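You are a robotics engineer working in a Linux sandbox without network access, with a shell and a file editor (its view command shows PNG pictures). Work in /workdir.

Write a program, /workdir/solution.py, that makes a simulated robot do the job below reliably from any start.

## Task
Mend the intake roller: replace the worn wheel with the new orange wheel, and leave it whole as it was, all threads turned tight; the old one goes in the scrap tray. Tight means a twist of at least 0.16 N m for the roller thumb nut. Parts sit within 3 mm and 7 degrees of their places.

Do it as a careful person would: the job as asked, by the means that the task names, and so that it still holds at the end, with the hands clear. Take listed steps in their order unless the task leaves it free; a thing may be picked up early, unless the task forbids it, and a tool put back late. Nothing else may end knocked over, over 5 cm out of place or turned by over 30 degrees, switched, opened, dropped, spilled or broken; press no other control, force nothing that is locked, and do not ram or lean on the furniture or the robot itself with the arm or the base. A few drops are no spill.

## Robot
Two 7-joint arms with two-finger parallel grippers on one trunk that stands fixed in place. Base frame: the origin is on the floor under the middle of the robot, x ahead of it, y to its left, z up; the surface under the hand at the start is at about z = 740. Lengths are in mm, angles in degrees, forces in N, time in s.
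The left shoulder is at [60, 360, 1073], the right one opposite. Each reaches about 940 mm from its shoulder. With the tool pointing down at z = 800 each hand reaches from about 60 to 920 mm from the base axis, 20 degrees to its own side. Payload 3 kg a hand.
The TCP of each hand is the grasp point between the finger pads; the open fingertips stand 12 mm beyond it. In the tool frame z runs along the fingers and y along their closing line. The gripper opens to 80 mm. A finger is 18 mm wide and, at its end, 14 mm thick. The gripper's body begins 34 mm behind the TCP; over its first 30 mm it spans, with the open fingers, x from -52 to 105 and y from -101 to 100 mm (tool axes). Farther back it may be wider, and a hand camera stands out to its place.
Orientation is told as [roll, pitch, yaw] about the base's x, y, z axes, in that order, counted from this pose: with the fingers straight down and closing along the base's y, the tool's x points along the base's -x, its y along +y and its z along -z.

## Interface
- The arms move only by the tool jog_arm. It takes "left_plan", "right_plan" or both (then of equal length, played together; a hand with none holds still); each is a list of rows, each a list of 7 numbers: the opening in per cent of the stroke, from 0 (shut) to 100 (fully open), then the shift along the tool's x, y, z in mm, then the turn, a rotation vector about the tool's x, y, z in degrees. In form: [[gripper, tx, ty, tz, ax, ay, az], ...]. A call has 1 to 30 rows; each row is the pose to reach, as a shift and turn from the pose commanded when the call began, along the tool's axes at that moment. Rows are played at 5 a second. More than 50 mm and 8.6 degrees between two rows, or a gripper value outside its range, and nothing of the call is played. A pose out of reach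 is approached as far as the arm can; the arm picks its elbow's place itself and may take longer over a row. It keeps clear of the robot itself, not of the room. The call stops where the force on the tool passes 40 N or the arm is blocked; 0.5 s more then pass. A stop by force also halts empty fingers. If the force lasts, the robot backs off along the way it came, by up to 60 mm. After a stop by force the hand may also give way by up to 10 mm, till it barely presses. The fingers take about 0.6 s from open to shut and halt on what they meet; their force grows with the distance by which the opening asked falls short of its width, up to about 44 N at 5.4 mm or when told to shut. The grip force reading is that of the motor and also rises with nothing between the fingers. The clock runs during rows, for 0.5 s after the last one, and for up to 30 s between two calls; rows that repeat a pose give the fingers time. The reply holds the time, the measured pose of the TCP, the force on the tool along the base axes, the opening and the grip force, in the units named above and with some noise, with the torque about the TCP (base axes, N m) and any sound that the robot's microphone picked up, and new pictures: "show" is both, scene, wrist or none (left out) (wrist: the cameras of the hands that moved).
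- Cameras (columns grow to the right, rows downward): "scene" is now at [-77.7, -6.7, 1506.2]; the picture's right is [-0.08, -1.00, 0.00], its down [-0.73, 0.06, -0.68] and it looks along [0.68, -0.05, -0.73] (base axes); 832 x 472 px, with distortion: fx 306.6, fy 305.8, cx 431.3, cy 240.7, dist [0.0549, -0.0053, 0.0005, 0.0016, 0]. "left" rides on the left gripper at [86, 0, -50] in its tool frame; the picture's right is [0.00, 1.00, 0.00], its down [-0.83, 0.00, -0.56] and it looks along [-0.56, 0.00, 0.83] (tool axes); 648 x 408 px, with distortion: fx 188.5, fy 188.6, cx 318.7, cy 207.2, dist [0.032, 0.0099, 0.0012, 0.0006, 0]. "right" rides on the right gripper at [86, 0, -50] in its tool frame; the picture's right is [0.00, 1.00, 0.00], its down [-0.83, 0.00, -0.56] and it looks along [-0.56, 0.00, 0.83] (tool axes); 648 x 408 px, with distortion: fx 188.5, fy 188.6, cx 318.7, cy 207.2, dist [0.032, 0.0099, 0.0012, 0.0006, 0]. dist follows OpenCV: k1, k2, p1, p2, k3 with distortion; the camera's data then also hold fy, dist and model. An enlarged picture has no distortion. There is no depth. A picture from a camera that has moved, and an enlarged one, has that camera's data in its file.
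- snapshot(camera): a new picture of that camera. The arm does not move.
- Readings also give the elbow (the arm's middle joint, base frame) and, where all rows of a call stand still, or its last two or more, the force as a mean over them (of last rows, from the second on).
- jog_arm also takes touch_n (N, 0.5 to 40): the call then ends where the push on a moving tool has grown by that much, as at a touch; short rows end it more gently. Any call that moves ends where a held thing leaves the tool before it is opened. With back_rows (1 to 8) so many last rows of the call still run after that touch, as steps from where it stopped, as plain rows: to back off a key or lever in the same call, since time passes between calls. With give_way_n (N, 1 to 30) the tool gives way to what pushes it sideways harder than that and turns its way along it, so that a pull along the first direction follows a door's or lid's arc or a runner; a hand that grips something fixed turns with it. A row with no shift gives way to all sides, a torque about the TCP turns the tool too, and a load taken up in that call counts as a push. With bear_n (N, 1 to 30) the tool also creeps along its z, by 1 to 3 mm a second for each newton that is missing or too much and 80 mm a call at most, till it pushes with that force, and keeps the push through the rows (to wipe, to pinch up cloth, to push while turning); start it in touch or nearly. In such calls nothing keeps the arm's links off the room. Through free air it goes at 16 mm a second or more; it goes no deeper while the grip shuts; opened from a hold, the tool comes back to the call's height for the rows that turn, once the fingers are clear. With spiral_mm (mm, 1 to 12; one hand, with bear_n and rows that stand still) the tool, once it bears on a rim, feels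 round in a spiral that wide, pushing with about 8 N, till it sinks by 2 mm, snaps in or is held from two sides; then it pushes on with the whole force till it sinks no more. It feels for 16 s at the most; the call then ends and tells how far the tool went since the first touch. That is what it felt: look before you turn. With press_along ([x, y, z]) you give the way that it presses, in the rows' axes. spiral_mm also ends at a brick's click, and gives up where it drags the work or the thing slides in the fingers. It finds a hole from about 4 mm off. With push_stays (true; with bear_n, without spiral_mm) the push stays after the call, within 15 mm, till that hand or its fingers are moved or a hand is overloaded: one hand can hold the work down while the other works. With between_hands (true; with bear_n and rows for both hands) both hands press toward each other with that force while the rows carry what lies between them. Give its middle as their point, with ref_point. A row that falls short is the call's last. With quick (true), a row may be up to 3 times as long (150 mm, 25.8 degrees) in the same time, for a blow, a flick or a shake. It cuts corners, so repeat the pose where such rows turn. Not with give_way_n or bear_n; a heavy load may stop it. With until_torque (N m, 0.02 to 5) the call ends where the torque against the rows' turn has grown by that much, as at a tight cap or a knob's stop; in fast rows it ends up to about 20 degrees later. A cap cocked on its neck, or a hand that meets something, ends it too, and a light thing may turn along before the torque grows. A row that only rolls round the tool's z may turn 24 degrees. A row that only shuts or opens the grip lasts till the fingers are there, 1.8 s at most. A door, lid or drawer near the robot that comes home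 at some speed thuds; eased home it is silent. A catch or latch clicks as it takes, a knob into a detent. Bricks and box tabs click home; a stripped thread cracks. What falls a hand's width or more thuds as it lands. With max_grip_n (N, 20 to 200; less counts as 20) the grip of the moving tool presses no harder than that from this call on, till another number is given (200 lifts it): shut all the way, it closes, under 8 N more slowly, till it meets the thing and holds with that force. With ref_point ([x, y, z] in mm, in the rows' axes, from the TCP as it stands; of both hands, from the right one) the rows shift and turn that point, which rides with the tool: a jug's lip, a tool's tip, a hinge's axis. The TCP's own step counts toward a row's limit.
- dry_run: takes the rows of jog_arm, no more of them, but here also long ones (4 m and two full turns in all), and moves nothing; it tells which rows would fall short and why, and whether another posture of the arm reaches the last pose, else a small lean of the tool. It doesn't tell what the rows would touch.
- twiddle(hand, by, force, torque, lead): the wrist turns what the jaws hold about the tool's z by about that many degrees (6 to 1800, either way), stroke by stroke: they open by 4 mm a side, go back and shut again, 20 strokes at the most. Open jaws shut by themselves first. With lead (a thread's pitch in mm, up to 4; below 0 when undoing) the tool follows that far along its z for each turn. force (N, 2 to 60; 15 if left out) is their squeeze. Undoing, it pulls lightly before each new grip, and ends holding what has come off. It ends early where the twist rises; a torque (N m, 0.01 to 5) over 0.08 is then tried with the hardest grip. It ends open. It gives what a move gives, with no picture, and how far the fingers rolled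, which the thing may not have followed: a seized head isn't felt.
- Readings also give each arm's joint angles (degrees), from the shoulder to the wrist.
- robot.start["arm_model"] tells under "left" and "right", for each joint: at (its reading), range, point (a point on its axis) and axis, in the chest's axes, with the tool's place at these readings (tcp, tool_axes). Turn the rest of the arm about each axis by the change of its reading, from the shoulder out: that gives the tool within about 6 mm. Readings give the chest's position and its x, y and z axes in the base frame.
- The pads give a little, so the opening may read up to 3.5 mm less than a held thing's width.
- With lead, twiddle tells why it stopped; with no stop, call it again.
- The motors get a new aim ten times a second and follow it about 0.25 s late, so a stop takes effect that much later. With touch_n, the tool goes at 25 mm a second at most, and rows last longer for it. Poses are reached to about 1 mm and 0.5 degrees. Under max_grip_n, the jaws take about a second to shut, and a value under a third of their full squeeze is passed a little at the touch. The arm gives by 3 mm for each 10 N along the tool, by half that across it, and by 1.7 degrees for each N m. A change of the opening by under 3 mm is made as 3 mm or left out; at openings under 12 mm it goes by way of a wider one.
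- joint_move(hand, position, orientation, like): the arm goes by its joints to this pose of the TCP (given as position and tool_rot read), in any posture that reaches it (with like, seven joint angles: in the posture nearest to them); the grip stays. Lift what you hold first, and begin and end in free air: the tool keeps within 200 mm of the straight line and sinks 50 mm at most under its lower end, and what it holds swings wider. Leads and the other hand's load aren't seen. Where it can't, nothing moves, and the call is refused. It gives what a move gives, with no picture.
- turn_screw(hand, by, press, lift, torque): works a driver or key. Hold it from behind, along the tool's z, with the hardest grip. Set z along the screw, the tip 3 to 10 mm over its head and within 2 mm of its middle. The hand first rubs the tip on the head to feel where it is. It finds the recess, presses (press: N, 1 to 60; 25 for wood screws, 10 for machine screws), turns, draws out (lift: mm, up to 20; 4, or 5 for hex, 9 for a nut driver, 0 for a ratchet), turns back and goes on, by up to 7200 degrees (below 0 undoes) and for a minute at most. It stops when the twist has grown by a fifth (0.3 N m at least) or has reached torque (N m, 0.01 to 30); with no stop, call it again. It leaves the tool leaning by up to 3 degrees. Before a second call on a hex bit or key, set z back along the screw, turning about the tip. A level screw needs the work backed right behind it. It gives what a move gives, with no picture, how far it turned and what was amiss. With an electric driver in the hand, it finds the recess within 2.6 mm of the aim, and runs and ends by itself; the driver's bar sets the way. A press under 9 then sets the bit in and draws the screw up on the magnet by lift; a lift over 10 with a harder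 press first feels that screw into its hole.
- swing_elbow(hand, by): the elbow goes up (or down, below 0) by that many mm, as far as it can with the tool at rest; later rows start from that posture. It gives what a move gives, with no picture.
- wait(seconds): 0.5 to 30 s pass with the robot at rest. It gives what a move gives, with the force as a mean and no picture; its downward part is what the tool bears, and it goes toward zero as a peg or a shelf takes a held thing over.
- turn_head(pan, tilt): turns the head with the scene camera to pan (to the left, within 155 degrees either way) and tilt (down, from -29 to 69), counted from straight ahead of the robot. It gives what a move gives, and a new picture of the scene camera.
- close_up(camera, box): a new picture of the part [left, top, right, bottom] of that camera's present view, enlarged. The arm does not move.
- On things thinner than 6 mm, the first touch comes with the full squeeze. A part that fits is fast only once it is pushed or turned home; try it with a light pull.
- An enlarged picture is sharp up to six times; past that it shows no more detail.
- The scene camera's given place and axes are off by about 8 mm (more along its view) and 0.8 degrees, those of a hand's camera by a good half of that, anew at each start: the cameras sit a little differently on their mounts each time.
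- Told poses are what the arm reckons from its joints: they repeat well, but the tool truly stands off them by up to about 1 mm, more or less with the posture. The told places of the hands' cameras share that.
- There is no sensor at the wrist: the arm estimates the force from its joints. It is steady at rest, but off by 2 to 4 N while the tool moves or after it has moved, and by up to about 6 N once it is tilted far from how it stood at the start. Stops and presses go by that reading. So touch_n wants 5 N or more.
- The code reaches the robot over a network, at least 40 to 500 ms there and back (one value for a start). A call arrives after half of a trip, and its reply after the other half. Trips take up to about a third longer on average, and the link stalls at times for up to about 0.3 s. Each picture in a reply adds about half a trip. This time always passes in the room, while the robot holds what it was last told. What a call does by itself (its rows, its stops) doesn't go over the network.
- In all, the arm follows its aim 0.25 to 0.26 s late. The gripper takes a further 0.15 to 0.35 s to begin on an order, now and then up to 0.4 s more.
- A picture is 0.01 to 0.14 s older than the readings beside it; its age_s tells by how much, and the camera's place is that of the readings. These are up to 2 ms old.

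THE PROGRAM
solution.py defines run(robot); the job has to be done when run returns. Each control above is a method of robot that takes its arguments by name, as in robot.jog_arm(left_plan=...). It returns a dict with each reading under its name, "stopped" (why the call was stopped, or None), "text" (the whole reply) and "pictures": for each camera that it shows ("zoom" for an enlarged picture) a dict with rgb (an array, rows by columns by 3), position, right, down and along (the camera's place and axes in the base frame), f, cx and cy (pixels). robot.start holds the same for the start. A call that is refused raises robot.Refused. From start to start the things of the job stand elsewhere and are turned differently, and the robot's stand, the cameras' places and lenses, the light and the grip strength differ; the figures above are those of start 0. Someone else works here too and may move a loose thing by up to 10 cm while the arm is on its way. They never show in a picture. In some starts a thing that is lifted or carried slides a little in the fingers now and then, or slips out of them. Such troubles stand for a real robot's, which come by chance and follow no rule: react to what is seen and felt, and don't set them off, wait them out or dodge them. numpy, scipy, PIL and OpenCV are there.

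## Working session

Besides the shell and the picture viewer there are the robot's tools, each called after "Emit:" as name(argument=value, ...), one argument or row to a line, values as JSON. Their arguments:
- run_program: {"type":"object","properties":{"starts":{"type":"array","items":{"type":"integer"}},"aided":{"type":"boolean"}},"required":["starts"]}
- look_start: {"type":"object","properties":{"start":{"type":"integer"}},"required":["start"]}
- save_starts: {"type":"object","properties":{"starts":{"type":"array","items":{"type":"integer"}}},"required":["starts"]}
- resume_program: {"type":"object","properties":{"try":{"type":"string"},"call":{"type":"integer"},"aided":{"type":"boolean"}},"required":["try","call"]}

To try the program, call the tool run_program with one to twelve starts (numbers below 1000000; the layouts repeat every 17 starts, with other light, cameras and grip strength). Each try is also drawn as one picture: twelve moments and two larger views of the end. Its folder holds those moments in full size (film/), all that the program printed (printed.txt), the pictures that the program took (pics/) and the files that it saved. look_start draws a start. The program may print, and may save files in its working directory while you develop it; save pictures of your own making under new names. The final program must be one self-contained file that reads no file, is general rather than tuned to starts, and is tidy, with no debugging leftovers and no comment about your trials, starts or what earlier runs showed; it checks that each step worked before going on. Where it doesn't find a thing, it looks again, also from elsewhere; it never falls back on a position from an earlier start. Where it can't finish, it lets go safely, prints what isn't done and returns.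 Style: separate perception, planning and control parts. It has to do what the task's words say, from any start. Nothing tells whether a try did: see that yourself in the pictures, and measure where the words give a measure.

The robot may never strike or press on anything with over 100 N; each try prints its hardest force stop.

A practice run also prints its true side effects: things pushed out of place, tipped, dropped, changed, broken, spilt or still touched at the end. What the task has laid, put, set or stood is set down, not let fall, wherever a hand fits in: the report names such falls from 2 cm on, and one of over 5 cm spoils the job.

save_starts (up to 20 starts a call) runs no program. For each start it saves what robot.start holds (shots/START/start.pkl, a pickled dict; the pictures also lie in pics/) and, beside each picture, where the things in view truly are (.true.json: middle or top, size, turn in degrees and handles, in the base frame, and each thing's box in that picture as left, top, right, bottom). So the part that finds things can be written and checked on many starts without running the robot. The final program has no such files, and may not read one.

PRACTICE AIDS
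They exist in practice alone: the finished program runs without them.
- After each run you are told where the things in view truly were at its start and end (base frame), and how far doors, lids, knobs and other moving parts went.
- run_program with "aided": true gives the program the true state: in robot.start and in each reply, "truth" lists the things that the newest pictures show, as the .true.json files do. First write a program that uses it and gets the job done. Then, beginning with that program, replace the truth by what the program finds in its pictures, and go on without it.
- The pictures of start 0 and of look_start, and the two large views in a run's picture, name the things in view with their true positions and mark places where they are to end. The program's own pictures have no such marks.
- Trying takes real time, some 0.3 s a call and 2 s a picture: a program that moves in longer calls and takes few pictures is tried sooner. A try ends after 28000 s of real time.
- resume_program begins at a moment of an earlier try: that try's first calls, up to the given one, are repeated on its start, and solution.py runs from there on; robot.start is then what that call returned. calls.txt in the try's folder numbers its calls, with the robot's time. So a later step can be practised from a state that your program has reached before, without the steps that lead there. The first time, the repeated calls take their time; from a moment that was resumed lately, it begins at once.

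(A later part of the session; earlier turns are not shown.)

```bash
cd /workdir && ls runs | tail -15 && cat mk.sh && wc -l src/* && cd runs/037_start114 && ls && awk '$1>=128 && $1<=150' moves.txt | cut -c1-260
```

```text
032_start111
033_start108
034_start14
035_start104
036_start13
037_start112
037_start113
037_start114
037_start115
037_start116
037_start117
037_start118
037_start119
037_start120
037_start121
#!/bin/bash
cd /workdir; cat src/p0_head.py src/p1_geometry.py src/p2_parts.py src/p3a_view.py src/p3b_fit.py src/p3c_find.py src/p4_plan.py src/p5_control.py src/p6_job.py "$@" > solution.py; python3 -m py_compile solution.py && python3 -m pyflakes solution.py 2>/dev/null | head
   16 src/p0_head.py
  102 src/p1_geometry.py
  159 src/p2_parts.py
   93 src/p3a_view.py
  122 src/p3b_fit.py
   76 src/p3c_find.py
  477 src/p4_plan.py
  146 src/p5_control.py
  672 src/p6_job.py
 1863 total
calls.txt
film
film.png
fits.pkl
log.txt
moves.txt
pics
printed.txt
solution.py
start.pkl
state0.pkl
state121.pkl
state148.pkl
state150.pkl
state163.pkl
state178.pkl
state192.pkl
state215.pkl
state239.pkl
state259.pkl
state282.pkl
state307.pkl
state31.pkl
state326.pkl
state34.pkl
state40.pkl
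state403.pkl
128 176.6 right 3 {'touch_n': 8.0} [602.9, -30.3, 950.4] [-0.1, 45.0, -179.9] F [-0.8, 0.5, 0.6] M [0.07, 0.16, -0.08] o 51.0 0.1 [-13, 23, 48, 122, -97, 35, -70] False
129 178.8 right 1 {'max_grip_n': 35.0} [603.1, -30.1, 950.0] [-0.1, 44.9, -179.9] F [-0.2, 0.3, 1.1] M [0.09, 0.19, -0.06] o 30.4 29.2 [-13, 23, 48, 122, -97, 35, -70] False
130 180.5 right 6 {} [602.7, -30.3, 996.3] [-0.1, 44.9, -179.9] F [-2.6, -0.3, -0.5] M [0.13, -0.09, -0.13] o 31.6 0.3 [-16, 17, 50, 122, -88, 32, -77] False
132 182.1 right 11 {} [595.7, -28.8, 996.3] [-0.1, 44.9, 178.8] F [-0.8, -1.7, -0.4] M [0.23, -0.02, 0.1] o 0.0 6.0 [-17, 17, 52, 123, -87, 34, -76] True
133 183.0 left 1 {} [329.8, 479.8, 1200.8] [-0.1, 0.2, 29.8] F [0.8, 0.0, 1.3] M [0.02, 0.13, 0.03] o 80.0 0.1 [-11, -48, -8, 140, -6, 87, 13] False
134 184.4 right 1 {} [595.7, -28.8, 996.3] [-0.2, 44.9, 178.8] F [-1.0, -1.6, -0.1] M [0.22, -0.01, 0.08] o 50.8 0.1 [-17, 17, 52, 123, -87, 34, -76] False
136 185.7 right 2 {} [603.5, -30.3, 996.3] [-0.2, 44.9, 178.8] F [-1.2, -1.4, -0.2] M [0.15, -0.03, 0.0] o 79.6 0.1 [-16, 18, 51, 122, -87, 34, -77] False
138 187.5 right 1 {} [603.5, -30.4, 996.3] [-0.2, 44.9, 178.8] F [-1.1, -1.4, -0.3] M [0.16, -0.05, 0.01] o 50.6 0.0 [-16, 18, 51, 122, -88, 34, -77] False
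139 188.5 right 2 {} [603.5, -29.9, 964.3] [-0.2, 44.9, 178.8] F [0.5, -2.3, 0.8] M [0.36, 0.22, 0.06] o 50.6 0.0 [-14, 22, 49, 122, -94, 35, -72] False
140 189.7 right 3 {'touch_n': 8.0} [603.5, -30.4, 950.8] [-0.2, 44.9, 178.8] F [-0.2, -2.2, 1.2] M [0.27, 0.16, 0.08] o 50.6 0.1 [-13, 24, 48, 121, -96, 36, -70] False
141 191.8 right 1 {'max_grip_n': 35.0} [603.6, -30.4, 950.3] [-0.2, 44.9, 178.8] F [0.3, -3.0, 0.5] M [0.36, 0.12, 0.14] o 30.4 28.7 [-13, 24, 48, 121, -96, 36, -70] False
142 193.6 right 6 {} [603.4, -29.9, 996.4] [-0.2, 44.9, 178.7] F [0.5, -1.9, 0.2] M [0.17, 0.12, -0.06] o 30.4 29.2 [-15, 17, 50, 122, -87, 33, -77] False
144 197.5 right 13 {} [486.4, -1.6, 789.4] [-0.1, 29.3, 138.7] F [-0.6, 2.4, -0.8] M [-0.21, 0.09, -0.11] o 30.4 28.7 [5, 41, 42, 118, -76, 57, -38] False
145 199.8 right 8 {'touch_n': 6.0} [486.8, -1.7, 755.1] [0.0, 29.3, 138.7] F [-0.2, -0.2, -1.3] M [0.05, 0.05, -0.03] o 30.4 28.2 [7, 45, 39, 116, -79, 56, -36] True
146 201.0 right 1 {} [486.8, -1.7, 755.1] [0.0, 29.3, 138.7] F [-0.2, -0.1, -0.6] M [0.04, 0.06, -0.05] o 47.6 0.0 [7, 45, 39, 116, -79, 56, -36] False
147 202.2 right 3 {} [477.9, 5.5, 800.1] [-0.1, 29.3, 138.7] F [0.9, -1.4, -2.5] M [0.04, 0.15, -0.07] o 47.6 0.1 [6, 39, 42, 119, -74, 58, -39] False
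149 205.3 right 10 {} [603.7, -29.7, 996.3] [0.0, 44.8, 128.7] F [-1.9, 0.3, -0.5] M [-0.03, -0.12, 0.05] o 80.0 0.1 [3, 30, 46, 102, -67, 81, -53] False
```

```bash
cd /workdir/runs/037_start115 && awk '$1>=104 && $1<=122' moves.txt | cut -c1-260; grep -v 'share 0\.[0-4]\| plan ' log.txt | awk -F'[][]' '$2>=100 && $2<=125' | cut -c1-220
```

```text
104 148.2 right 1 {} [505.1, -29.5, 964.8] [0.0, 0.0, -134.1] F [4.1, -0.9, 0.1] M [0.09, -0.12, 0.08] o 24.4 39.1 [1, 10, 35, 124, -8, 47, -183] False
105 149.8 right 1 {} [505.1, -29.5, 964.8] [0.0, -0.1, -134.1] F [0.1, -1.5, 0.1] M [0.08, -0.11, 0.09] o 35.2 0.0 [1, 10, 35, 124, -8, 47, -183] False
106 152.8 right 12 {} [504.3, -29.8, 964.8] [-0.1, 0.0, -62.6] F [-0.7, -0.4, 0.6] M [0.01, -0.16, -0.02] o 35.2 0.0 [25, 8, 11, 124, -2, 47, 100] False
107 153.6 right 1 {} [504.4, -29.8, 964.7] [-0.1, 0.1, -62.0] F [-0.3, -0.2, 0.7] M [0.02, -0.16, 0.01] o 35.2 0.0 [25, 8, 11, 124, -2, 47, 100] False
108 154.6 right 2 {} [503.2, -29.6, 965.9] [-0.1, 0.1, -62.0] F [-0.1, -0.4, 0.3] M [0.03, -0.07, -0.11] o 35.2 0.1 [25, 8, 11, 124, -2, 47, 100] False
109 155.6 right 2 {} [504.7, -29.5, 964.4] [0.2, -0.2, -62.0] F [-0.6, -1.0, 0.4] M [0.01, -0.04, 0.03] o 35.2 0.0 [25, 8, 11, 124, -2, 46, 100] False
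110 157.0 right 1 {'max_grip_n': 40.0} [504.9, -29.5, 964.4] [0.2, -0.2, -62.0] F [-0.7, -0.9, 0.9] M [-0.01, -0.09, 0.0] o 24.6 37.9 [25, 8, 11, 124, -2, 46, 100] False
111 160.0 right 12 {} [504.7, -29.4, 965.3] [0.3, 0.1, -134.1] F [0.2, -0.5, 1.2] M [0.05, 0.02, -0.06] o 24.6 38.3 [2, 10, 35, 124, -8, 47, -183] False
112 161.0 right 2 {} [504.8, -29.3, 968.6] [0.3, 0.1, -134.0] F [-0.7, -1.5, 1.4] M [0.12, -0.02, -0.04] o 24.6 38.6 [2, 10, 35, 124, -8, 47, -183] False
113 162.3 right 4 {} [504.7, -29.4, 995.9] [0.3, 0.0, -134.1] F [0.3, -0.5, -0.3] M [0.1, 0.07, -0.17] o 24.6 38.8 [1, 7, 35, 122, -5, 51, -185] False
115 167.1 right 13 {} [415.1, 59.7, 786.3] [0.1, 0.1, -179.1] F [-0.2, 0.9, 0.1] M [-0.05, -0.07, 0.11] o 24.6 38.4 [22, 32, 25, 124, -29, 28, -110] False
116 169.2 right 8 {'touch_n': 6.0} [416.1, 60.0, 754.3] [0.1, 0.1, -179.1] F [-0.8, 0.0, 0.1] M [-0.02, -0.09, -0.02] o 24.6 38.1 [24, 37, 22, 122, -32, 25, -108] True
117 171.2 right 1 {} [415.1, 60.2, 754.3] [0.1, 0.1, -179.1] F [-0.9, 1.0, 0.5] M [-0.13, 0.01, -0.05] o 41.6 0.0 [24, 37, 22, 122, -32, 25, -108] False
118 172.4 right 3 {} [403.8, 59.8, 799.0] [0.1, 0.2, -179.1] F [0.5, 0.3, -0.7] M [-0.03, -0.08, -0.03] o 41.6 0.1 [21, 30, 26, 126, -28, 28, -110] False
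120 176.1 right 14 {} [502.3, -27.9, 996.8] [-0.2, 44.7, 161.0] F [-0.5, 1.1, -0.7] M [-0.08, 0.11, -0.19] o 79.8 0.0 [9, 2, 35, 133, -68, 44, -65] False
121 177.1 right 2 {} [503.5, -30.0, 995.6] [0.5, 45.2, 160.9] F [-0.9, 0.4, -1.0] M [-0.01, -0.23, -0.12] o 79.8 0.1 [9, 3, 35, 133, -68, 45, -64] False
122 178.1 right 2 {} [502.6, -29.1, 997.0] [-0.3, 45.2, 161.0] F [-2.3, 0.3, -0.7] M [-0.07, -0.14, -0.14] o 79.8 0.1 [9, 2, 35, 133, -68, 44, -64] False
[114] t=162.3    see_in_hand thumb nut 0 [501.7 -31.4 980.6] yaw -72.1 lean 0.9 share 0.97 
[114] t=162.3    hold shift 0.5 lean 0.8 raw [-1.9  0.2  1.6]
[116] t=169.2    TEXT stopped in row 8 (right hand): the force on the tool passed its limit at 40 N (the readings are from after the stop); the commanded pose is now the measured one
[116] t=169.2    felt True [ 2.3 -0.6  6.7]
[119] t=172.4    identify thumb nut 0 [414.4  60.3 740.8] yaw 0.0 lean 0.0 share 0.92 
[119] t=172.4 STEP take_off bearing
```

```bash
cd /workdir && cat src/p5_control.py src/p0_head.py
```

```text
# ---------------------------------------------------------------- control

class Arm:
    """One arm. `pose` and `opening` are what was last commanded."""
    STROKE = 80.0

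    def __init__(self, robot, name, bench):
        start = robot.start
        self.robot, self.name, self.bench, self.reading = robot, name, bench, start
        self.linkage = Linkage(start["arm_model"][name], start["chest position"], start["chest axes"])
        self.pose = pose_at(np.zeros(3), 180.0, 0.0)
        self.pose, self.opening, self.held_width = self.measured(), self.STROKE, None

    @property
    def joints(self):
        return np.array(self.reading[f"{self.name}_joint angles"], float)

    @property
    def width(self):
        return self.reading[f"{self.name}_opening"]

    @property
    def twist(self):
        return self.reading[f"{self.name}_moment"][2]

    @property
    def holds(self):
        return self.held_width is not None

    def measured(self):
        turn = Rotation.from_euler("xyz", self.reading[f"{self.name}_tool_rot"], degrees=True).as_matrix()
        return pose_from(np.array(self.reading[f"{self.name}_position"], float), turn @ np.diag([-1.0, 1.0, -1.0]), self.pose[3])

    def play(self, poses, **options):
        """One call through the poses. Returns why it was stopped, if it was."""
        axes, goals = tool_axes(self.pose), np.array(poses)
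        turns = Rotation.from_matrix(axes.T @ tool_axes(goals)).as_rotvec(degrees=True)
        for before, turn in zip(turns, turns[1:]):
            if np.linalg.norm(turn - before) > 180:
                turn -= 360 * turn / (np.linalg.norm(turn) + 1e-9)
        share = np.full((len(goals), 1), 100 * min(self.opening / self.STROKE, 1.0))
        rows = np.hstack([share, (goals[:, :3] - self.pose[:3]) @ axes, turns])
        self.reading = self.robot.jog_arm(**{f"{self.name}_plan": rows.tolist()}, **options)
        stopped = self.reading["stopped"]
        self.pose = goals[-1]
        if stopped or "bear_n" in options:
            self.pose = self.measured()
        if self.holds and ("left the tool" in (stopped or "") or self.width < self.held_width - 6.0):
            self.held_width = None
            raise Trouble("the part slipped out of the hand")
        return stopped

    def move(self, *goals, step=40.0, settle=False):
        """Through free air. With `settle`, the last pose is met as closely as the readings tell."""
        poses = [self.pose]
        for goal in goals:
            if np.abs(goal - poses[-1]).max() > 1e-6:
                poses += steps_between(poses[-1], goal, step) + [goal]
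        poses = poses[1:len(poses) - (not settle)] or [self.pose]
        for index in range(0, len(poses), 30):
            stopped = self.play(poses[index:index + 30])
            if stopped or np.linalg.norm(self.measured()[:3] - self.pose[:3]) > 6.0:
                self.pose = self.measured()
                raise Trouble(f"the {self.name} arm did not get through: {stopped or 'out of reach'}")
        for _ in range(2 * settle):
            if np.abs(self.measured() - goals[-1]).max() < 0.35:
                break
            self.pose = self.measured()
            self.play([goals[-1]] * 2)

    def travel(self, goal, opening=None, settle=False):
        """Follows the route to a planned pose. An empty hand may change its opening on the way."""
        if goal is None:
            raise Trouble(f"the {self.name} arm has no clear way")
        if opening is not None and not self.holds:
            self.opening = opening
        self.move(*self.bench.route(self.pose, goal, self.linkage), settle=settle)

    def rise(self):
        """Straight up to the cruising height; slowly while a held part runs along the shaft."""
        on_shaft = self.holds and level_distance(self.pose, self.bench.foot) < 15.0
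        if self.bench.cruising(self.pose)[2] > self.pose[2] + 1.0:
            self.move(self.bench.cruising(self.pose), step=9.0 if on_shaft else 25.0)

    def unwind(self):
        """Returns by the joints to the posture of the start."""
        start = self.robot.start
        self.reading = self.robot.joint_move(hand=self.name, position=start[f"{self.name}_position"],
                                             orientation=start[f"{self.name}_tool_rot"], like=start[f"{self.name}_joint angles"])
        self.pose = self.measured()

    def feel_to(self, goal, force=6.0):
        """Goes slowly toward the goal. Returns whether it met something."""
        return bool(self.play(steps_between(self.pose, goal, 5.0), touch_n=force))

    def roll(self, turn, rise=0.0, step=24.0, **options):
        """Turns the upright hand about its own axis; positive is anticlockwise from above."""
        start = self.pose
        stopped = self.play(steps_between(start, shifted(start, rise * UP, turn), 5.0, step), **options)
        self.pose[3] = start[3] + turn / 2 + wrap(self.pose[3] - start[3] - turn / 2)
        return stopped

    def search_down(self, width):
        """Bears on a rim and feels round for the hole."""
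        self.play([self.pose] * 3, bear_n=8, spiral_mm=width, press_along=(-tool_axes(self.pose)[2]).tolist())

    def open(self, opening):
        self.held_width = None
        if abs(opening - self.opening) > 0.5:
            self.opening = min(opening, self.STROKE)
            self.play([self.pose])

    def grip(self, width, force):
        """Shuts the fingers. Returns whether they hold something of that width."""
        self.opening = 0.0
        self.play([self.pose], max_grip_n=force)
        if self.width > width + 2.5:
            self.play([self.pose] * 3)
        if -4.5 < self.width - width < 2.5:
            self.held_width = self.width
        return self.holds


class HandCamera:
    """Takes an arm's pictures and corrects them for how the camera really sits."""

    def __init__(self, robot, arm):
        self.robot, self.arm = robot, arm
        self.first = View.of(robot.start["pictures"][arm.name])
        self.seat = Frame(self.first.position, self.first.axes).seen_from(Frame.of_tool(arm.measured()))
        self.mount, self.wood = np.zeros(6), wood_colour(self.first)

    def corrected(self, view):
        """The view as it truly was taken, and the tool's frame at that moment."""
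        tool = Frame(view.position, view.axes).carrying(Frame.upright(np.zeros(3)).seen_from(self.seat))
        return replace(view.remounted(tool.axes, self.mount), wood=self.wood), tool

    def wide(self):
        return View.of(self.robot.snapshot(camera=self.arm.name)["pictures"][self.arm.name])

    def close_up(self, point, radius):
        place = Frame.of_tool(self.arm.measured()).carrying(self.seat)
        box = self.corrected(replace(self.first, position=place.origin, axes=place.axes))[0].box_around(point, radius)
        return View.of(self.robot.close_up(camera=self.arm.name, box=box)["pictures"]["zoom"])
"""Mend the intake roller: strip the shaft down to the worn wheel, swap it, rebuild.

The thumb nut is worked from above. Every other part is held by its rim with the
hand leaning 45 degrees: the shaft then passes between the gripper's body and its
camera, and the same hold still reaches the bench.

Units: mm, degrees, N, N m. Places are in the base frame unless said otherwise.
"""
from contextlib import suppress
from dataclasses import dataclass, replace

import cv2
import numpy as np
from scipy import ndimage, optimize
from scipy.spatial import ConvexHull
from scipy.spatial.transform import Rotation
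```

```bash
cd /workdir && cat src/p6_job.py | head -380
```

```text
# ---------------------------------------------------------------- control: looking

class Observer:
    """Carries a hand's camera about and keeps the record of the bench true."""

    def __init__(self, robot, arm, planner):
        self.arm, self.planner, self.bench = arm, planner, arm.bench
        self.camera = HandCamera(robot, arm)

    def measure_roller(self, foot):
        """Views the nut from several sides. That gives the roller's axis, the camera's true seat and a map of the bench."""
        arm, camera, bench, seat = self.arm, self.camera, self.bench, STACK[-1][1]
        outward, side = np.degrees(np.arctan2(*(foot - arm.linkage.shoulder)[1::-1])), arm.linkage.side
        tour = ((180.0, 0.0, 300.0), (outward + 100 * side, 0.0, 275.0), (outward + 70 * side, 45.0, CRUISE),
                (outward + 35 * side, 45.0, 330.0), (outward - 20 * side, 45.0, CRUISE), (outward, 0.0, 275.0))
        sightings, wide_views = [], []
        bench.centre_on(foot)
        for heading, tilt, height in tour:
            pose = self.planner.viewpoint(foot, heading, tilt, height)
            if pose is None:
                continue
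            arm.travel(pose, settle=True)
            wide_views.append(camera.wide())
            camera.wood = np.median([wood_colour(view) for view in wide_views], 0)
            if not sightings:
                places = spot_roller(camera.corrected(wide_views[-1])[0], BENCH_HEIGHT)
                foot = next((place for place in places if level_distance(place, foot) < 70.0), foot)
            told = camera.close_up(foot + (seat + NUT.height) * UP, 30.0 if sightings else 42.0)
            view, tool = camera.corrected(told)
            fit = OutlineFitter(view, NUT).fit(NUT.upright, Frame.upright(foot + seat * UP), 10.0 if len(sightings) > 1 else 24.0,
                                               ANY_HEIGHT, np.arange(-16.0, 17.0, 8.0))
            if fit.share > 0.55:
                sightings.append((told, tool.axes, told.position + (fit.frame.origin - view.position) @ view.axes @ told.axes.T))
                camera.mount, nut, misfits = solve_mount(sightings)
                if misfits.max() > 1.5:
                    sightings.pop(misfits.argmax())
                    camera.mount, nut, _ = solve_mount(sightings)
                foot = nut - seat * UP
        if len(sightings) < 4:
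            return False
        bench.centre_on(foot)
        for told in wide_views:
            view, tool = camera.corrected(told)
            bench.add_view(bare_wood(view, bench.grid) & ~hidden_by_hand(view, tool, arm.width, bench.grid))
        return True

    def in_sight(self, view, tool, points):
        hidden = hidden_by_hand(view, tool, self.arm.width, points) | self.bench.behind_roller(view.position, points)
        return view.shows(points) & ~hidden

    def look_round(self):
        """A wide view, which also brings the map of the bench up to date."""
        view, tool = self.camera.corrected(self.camera.wide())
        grid = self.bench.grid
        steep = level_distance(grid, view.position) < 1.2 * (view.position[2] - grid[..., 2])
        self.bench.refresh(bare_wood(view, grid), steep & self.in_sight(view, tool, grid))
        return view, tool

    def close_up(self, look, frame, reach):
        return self.camera.corrected(self.camera.close_up(frame.place(0.75 * look.height * UP), 1.5 * look.radius + reach + 3.0))

    def inspect(self, kind, guess, reach, freedom=LEVEL, depths=(0.0,)):
        """The fit of an upright thing near a guess, and the close-up in which it was made."""
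        view, _ = self.close_up(kind.upright, guess, reach)
        return OutlineFitter(view, kind).fit(kind.upright, guess, reach, freedom, depths), view

    # ------------------------------------------------------------ loose things

    def identify(self, thing, place, reach=10.0):
        """Whether a close-up shows a thing near a place. Where it is and which way up then go on record."""
        guess = Frame.upright(at_height(place, self.bench.support(thing.kind, place)))
        view, _ = self.close_up(thing.look, guess, reach)
        fitter = OutlineFitter(view, thing.kind)
        fit = fitter.fit(thing.look, guess, reach)
        if thing.fell or fit.share < 0.8:
            fits = [fit] + [fitter.fit(look, guess, reach) for look in thing.kind.looks if look is not thing.look]
            fit = max(fits, key=lambda other: other.share + 0.2 * (other.look is thing.look and not thing.fell))
        least = max(thing.kind.proof, 0.7 * (fit.look is thing.kind.lying))
        if thing in self.bench.loose and fit.look is thing.look and level_distance(fit.frame.origin, thing.frame.origin) < 6.0:
            least = 0.52
        elif thing.kind.radius < 20.0 and not self.bench.was_free(place):
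            least = 0.85    # the small parts have near doubles among the other things
        if fit.share < least:
            return False
        self.bench.note(thing, slid_to_height(view, fit, self.bench.support(thing.kind, fit.frame.origin)), fit.look)
        return True

    def examine(self, thing):
        """Looks closely and aslant at a part that fell, which tells its two faces apart."""
        for height in (130.0, CRUISE):
            pose = self.planner.viewpoint(thing.frame.origin, None, 0.0, height)
            if pose is not None:
                self.arm.travel(pose, Arm.STROKE)
                if self.identify(thing, thing.frame.origin):
                    break
        thing.fell = False

    def likely_places(self, thing, last):
        """Where a wide view shows something like the thing, the likeliest first. What fell may have rolled far."""
        bench, (view, tool) = self.bench, self.look_round()
        grid = level_grid(at_height(view.position, bench.foot[2] + 0.6 * thing.kind.height), 450.0, 2.5)
        places = np.reshape(spot_kind(view, thing.kind, grid, self.in_sight(view, tool, grid)), (-1, 3))
        places = places[bench.may_be(thing, places)][:6]
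        places = places[np.argsort(~bench.was_free(places) if thing.fell else level_distance(places, last), kind="stable")]
        if thing in bench.loose and view.shows(last):
            return [last, *places[level_distance(places, last) > 6.0]]
        return list(places)

    def find(self, thing, pose=None):
        """Searches for a loose thing: from a pose if one is given, from over its last place, then from all round."""
        foot = self.bench.foot
        last = foot if thing.frame is None else thing.frame.origin
        ring = ((-170, 0), (0, 170), (0, -170), (-120, -340), (100, -340), (-120, 340), (100, 340))
        wishes = [(last, None)] * (thing.frame is not None) + [(foot, -60.0), (foot, 60.0)] + [(foot + (x, y, 0), None) for x, y in ring]
        suspects = [last]
        while pose is not None or wishes:
            pose = self.planner.lookout(*wishes.pop(0)) if pose is None else pose
            if pose is None:
                continue
            self.arm.travel(pose, Arm.STROKE)
            pose, places = None, self.likely_places(thing, last)[:4]
            if any(self.identify(thing, place) for place in places):
                return self.examine(thing) if thing.fell else None
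            for place in places:
                if self.bench.was_free(place) and len(suspects) < 6 and level_distance(np.array(suspects), place).min() > 40.0:
                    suspects.append(place)
                    wishes.insert(0, (place, None))
        self.bench.forget(thing)
        raise Trouble(f"the {thing.kind.name} was not found")

    # ------------------------------------------------------------ the shaft

    def views_of_shaft(self, tilt):
        """Moves from one place over the shaft to the next, beginning where the hand is if that will do."""
        foot, pose = self.bench.foot, self.arm.pose
        if level_distance(pose, foot) < 10.0 and abs(pose[4] - tilt) < 5.0 and pose[2] > foot[2] + CRUISE - 5.0:
            yield
        for heading, lean in ((None, 0.0), (pose[3] + 90.0, tilt), (pose[3] - 90.0, 0.0)):
            goal = self.planner.viewpoint(foot, heading, lean, 275.0)
            if goal is not None:
                self.arm.travel(goal, Arm.STROKE)
                yield

    def shaft_yaw(self):
        for _ in self.views_of_shaft(45.0):
            fit, _ = self.inspect(SHAFT_END, Frame.upright(self.bench.foot + HEX_TOP * UP), 1.6)
            if fit.share > 0.6:
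                return fit.frame.yaw
        raise Trouble("the shaft's end was not seen")

    def level_on_shaft(self, part):
        """How high a part sits on the shaft, or None if it is not seen there."""
        foot = self.bench.foot
        for _ in self.views_of_shaft(part.kind.tilt):
            if part.kind is NUT:
                fit, view = self.inspect(NUT, Frame.upright(foot + (part.seat + 6.0) * UP), 7.0, ANY_HEIGHT, (-7.0, 0.0, 7.0))
                place = slid_to_axis(view, fit, foot)
                if fit.share > 0.55 and level_distance(place, foot) < 3.0:
                    return float(place[2] - foot[2])
                continue
            for level in (part.seat, HEX_TOP):
                if self.inspect(part.kind, Frame.upright(foot + level * UP), 2.4)[0].share > 0.5:
                    return level
        return None

    def see_in_hand(self, part, hold):
        """A held part's frame in tool axes as a close-up shows it, or None."""
        guess = Frame.of_tool(self.arm.measured()).carrying(hold)
        view, tool = self.close_up(part.look, guess, 7.0)
        fit = OutlineFitter(view, part.kind).fit(part.look, guess, 7.0, LOOSE)
        return fit.frame.seen_from(tool) if fit.share >= 0.5 else None


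# ---------------------------------------------------------------- control: taking and leaving

GRIP = 35.0             # N
NUT_GRIP = 40.0         # the fingers then slip on the nut before its thread is strained
HARDEST_GRIP = 200.0


class Handler:
    """Takes and leaves parts with one arm. `hold` is the frame of the `held` part in tool axes."""

    def __init__(self, robot, name, bench):
        self.bench, self.arm = bench, Arm(robot, name, bench)
        self.planner = Planner(self.arm, bench)
        self.observer = Observer(robot, self.arm, self.planner)
        self.held = self.hold = None

    def held_frame(self):
        return Frame.of_tool(self.arm.measured()).carrying(self.hold)

    def stand_by(self):
        self.arm.travel(self.planner.standing_by(), Arm.STROKE)

    def grip(self, part, by_faces=False):
        if not self.arm.grip(part.kind.height if by_faces else 2 * part.kind.radius, NUT_GRIP if part.kind is NUT else GRIP):
            raise Trouble(f"the fingers missed the {part.kind.name}")

    def take(self, part, grip, frame):
        """Feels its way to a grip from nearby and closes on the part."""
        arm, start = self.arm, self.arm.pose
        if arm.feel_to(grip, 8.0):
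            if np.linalg.norm(arm.pose[:3] - grip[:3]) > 6.0:
                raise Trouble(f"the hand met something at the {part.kind.name}")
            arm.move(shifted(arm.pose, 1.5 * unit(start[:3] - grip[:3])))
        self.grip(part, by_faces=abs(frame.axes[:, 2] @ tool_axes(grip)[:, 1]) > 0.7)
        self.held, self.hold = part, frame.seen_from(Frame.of_tool(arm.pose))

    def let_go(self, clearance=16.0):
        """Returns the place of the bench under the part."""
        part, frame = self.held, self.held_frame()
        self.held = None
        self.arm.open(2 * part.kind.radius + clearance)
        return Frame.upright(at_height(frame.place(part.kind.height / 2 * UP), self.bench.foot[2]), frame.yaw)

    def check_hold(self):
        """Measures how the held part lies in the hand. Returns False if it has slid far."""
        seen = None if self.held.lies else self.observer.see_in_hand(self.held, self.hold)
        if seen is None:
            return True
        shift, lean, self.hold = sifted_hold(self.hold, seen, self.held.kind.height, self.observer.camera.seat.origin)
        return shift < 3.5 and lean < 5.0

    def pick_up(self, part, grip):
        """Takes a part from the bench, after a last look from close by."""
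        planned, look = part.frame, part.look
        self.arm.travel(hover_pose(grip), approach_opening(part.kind))
        seen = self.observer.identify(part, planned.origin) and part.look is look
        turned = part.lies and abs(wrap(part.frame.yaw - planned.yaw, 180.0)) > 12.0
        if not seen or turned or level_distance(part.frame.origin, planned.origin) > 4.0:
            raise Trouble(f"the {part.kind.name} has moved")
        grip = shifted(grip, part.frame.origin - planned.origin)
        self.arm.move(shifted(grip, 32.0 * UP))
        self.take(part, grip, part.bore_frame())
        self.bench.forget(part)
        self.arm.rise()

    def lower(self, pose, slack):
        """Brings the held part down by touch. It must come within `slack` of the height foreseen."""
        self.arm.travel(None if pose is None else shifted(pose, 32.0 * UP))
        if self.arm.feel_to(shifted(pose, -8.0 * UP)) and self.arm.pose[2] > pose[2] + 5.0:
            self.arm.move(shifted(self.arm.pose, 3.0 * UP))
            self.arm.feel_to(shifted(pose, -8.0 * UP), 8.0)
        if self.arm.pose[2] > pose[2] + slack:
            self.bench.block(pose[:3])
            raise Trouble(f"something is in the way of the {self.held.kind.name}")

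    def set_down(self):
        """Leaves the held part on a free place of the bench, standing if it can."""
        part = self.held
        self.lower(self.planner.parking(part, self.hold), 20.0)
        part.fell = part.lies or 10.0 < self.held_frame().lean
        self.bench.note(part, self.let_go(), part.look)
        self.arm.move(hover_pose(self.arm.pose), step=20.0)
        if not self.observer.identify(part, part.frame.origin):
            self.observer.find(part)
        if part.fell:
            self.observer.examine(part)

    def grip_to_shift(self, part):
        """A lying part is best taken with the hand leaning back, since leaning forward then stands it up."""
        return self.planner.taking(part, (-25.0, -16.0, 0.0, 20.0, 40.0) if part.lies else (45.0, 35.0, 25.0, 15.0, 0.0, -15.0))

    def can_move(self, part):
        return first(plan(part) for plan in (self.grip_to_shift, self.planner.dragging)) is not None

    def shift(self, part, grip):
        """Moves a part to a better place."""
        self.pick_up(part, grip)
        self.set_down()

    def drag(self, part, way):
        """Slides a part out of a place where the fingers can't close on it."""
        arm = self.arm
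        arm.travel(shifted(way[0], 30.0 * UP), Arm.STROKE, settle=True)
        if arm.feel_to(shifted(way[0], -8.0 * UP)):
            arm.move(at_height(way[-1], arm.pose[2]), step=6.0)
            self.bench.note(part, Frame(part.frame.origin + way[-1][:3] - way[0][:3], part.frame.axes), part.look)
        arm.rise()

    def get_clear(self):
        """After a step went wrong: leaves the hand empty and over the bench."""
        arm, part = self.arm, self.held
        arm.pose = arm.measured()
        if part is not None and arm.holds and part not in self.bench.stack:
            arm.rise()
            self.check_hold()
            self.set_down()
        elif part is not None:
            self.bench.forget(part)
            part.frame, part.fell = self.let_go(20.0), True
        elif arm.opening < arm.width - 2.0:
            arm.open(arm.width + 20.0)
        if arm.pose[4] > 60.0:
            arm.move(backed_off(arm.pose, 70.0))
        arm.rise()


# ---------------------------------------------------------------- the job

STROKE_TURN = 288.0
SEATING_TWIST = 0.3     # N m
TIGHT = 0.19            # the 0.16 N m that are asked, and a margin for the reading
NUT_REGRIP = 2 * NUT.radius + 10.0
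NUT_LEAD_IN = 11.0      # the nut meets the stud this far over its seat
TRIES = 7


class Mender:
    """The job's steps. Each starts from what is on record, so it can be tried again after `recover`."""

    def __init__(self, robot):
        self.robot = robot
        self.parts = [Thing(kind, seat) for kind, seat in STACK]
        self.new_wheel, self.tray = Thing(ORANGE_WHEEL, self.parts[0].seat), Thing(TRAY)
        self.bench = Bench(self.parts)
        self.main, self.helper = (Handler(robot, name, self.bench) for name in ("left", "right"))
        self.laid_in_tray = False

    def steps(self):
        worn, *middle, bearing, nut = self.parts
        return [("find the roller", self.survey, None),
                ("find the orange wheel", self.look_for, self.new_wheel),
                ("find the scrap tray", self.look_for, self.tray),
                ("take off the thumb nut", self.take_off, nut),
                ("take off the bearing", self.take_off, bearing),
                ("see how the shaft is turned", self.measure_shaft, None),
                *((f"take off the {part.kind.name}", self.take_off, part) for part in reversed(middle)),
                ("put the worn wheel in the scrap tray", self.scrap, worn),
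                *((f"put on the {part.kind.name}", self.put_on, part) for part in (self.new_wheel, *middle, bearing)),
                ("screw the thumb nut on tight", self.screw_on, nut),
                ("see that the worn wheel is still in the tray", self.scrap, worn)]

    def attempt(self, step, *things):
        for count in range(TRIES):
            try:
                if count:
                    self.recover(unwind=count % 3 == 0)
                return step(*things)
            except (Trouble, self.robot.Refused) as trouble:
                reason = trouble
        raise Trouble(reason)

    def recover(self, unwind=False):
        if self.helper.held is not None:
            self.main.get_clear()
            self.main.stand_by()
        self.helper.get_clear()
        self.helper.stand_by()
        self.main.get_clear()
        if unwind:
            with suppress(Trouble):
                self.main.stand_by()
            self.main.arm.unwind()

    def leave_safely(self):
        """Empties the hands, if need be straight down where they are, and lifts them clear."""
        try:
            self.attempt(self.recover)
        except Trouble:
            for handler in (self.main, self.helper):
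                arm = handler.arm
                with suppress(Trouble, self.robot.Refused):
                    while arm.holds and arm.pose[2] > self.bench.foot[2] and not arm.feel_to(shifted(arm.pose, -100.0 * UP)):
                        continue
                with suppress(Trouble, self.robot.Refused):
                    arm.open(arm.width + 20.0)
                    arm.rise()

    # ------------------------------------------------------------ finding

    def roller_candidates(self):
        """Places where the head's camera shows something like the roller; from other angles too, once the arms are aside."""
        picture = self.robot.start["pictures"]["scene"]
        for pan in (0.0, 25.0, -25.0, None):
            view = View.of(picture)
            yield from spot_roller(replace(view, wood=wood_colour(view)), BENCH_HEIGHT)[:2]
```

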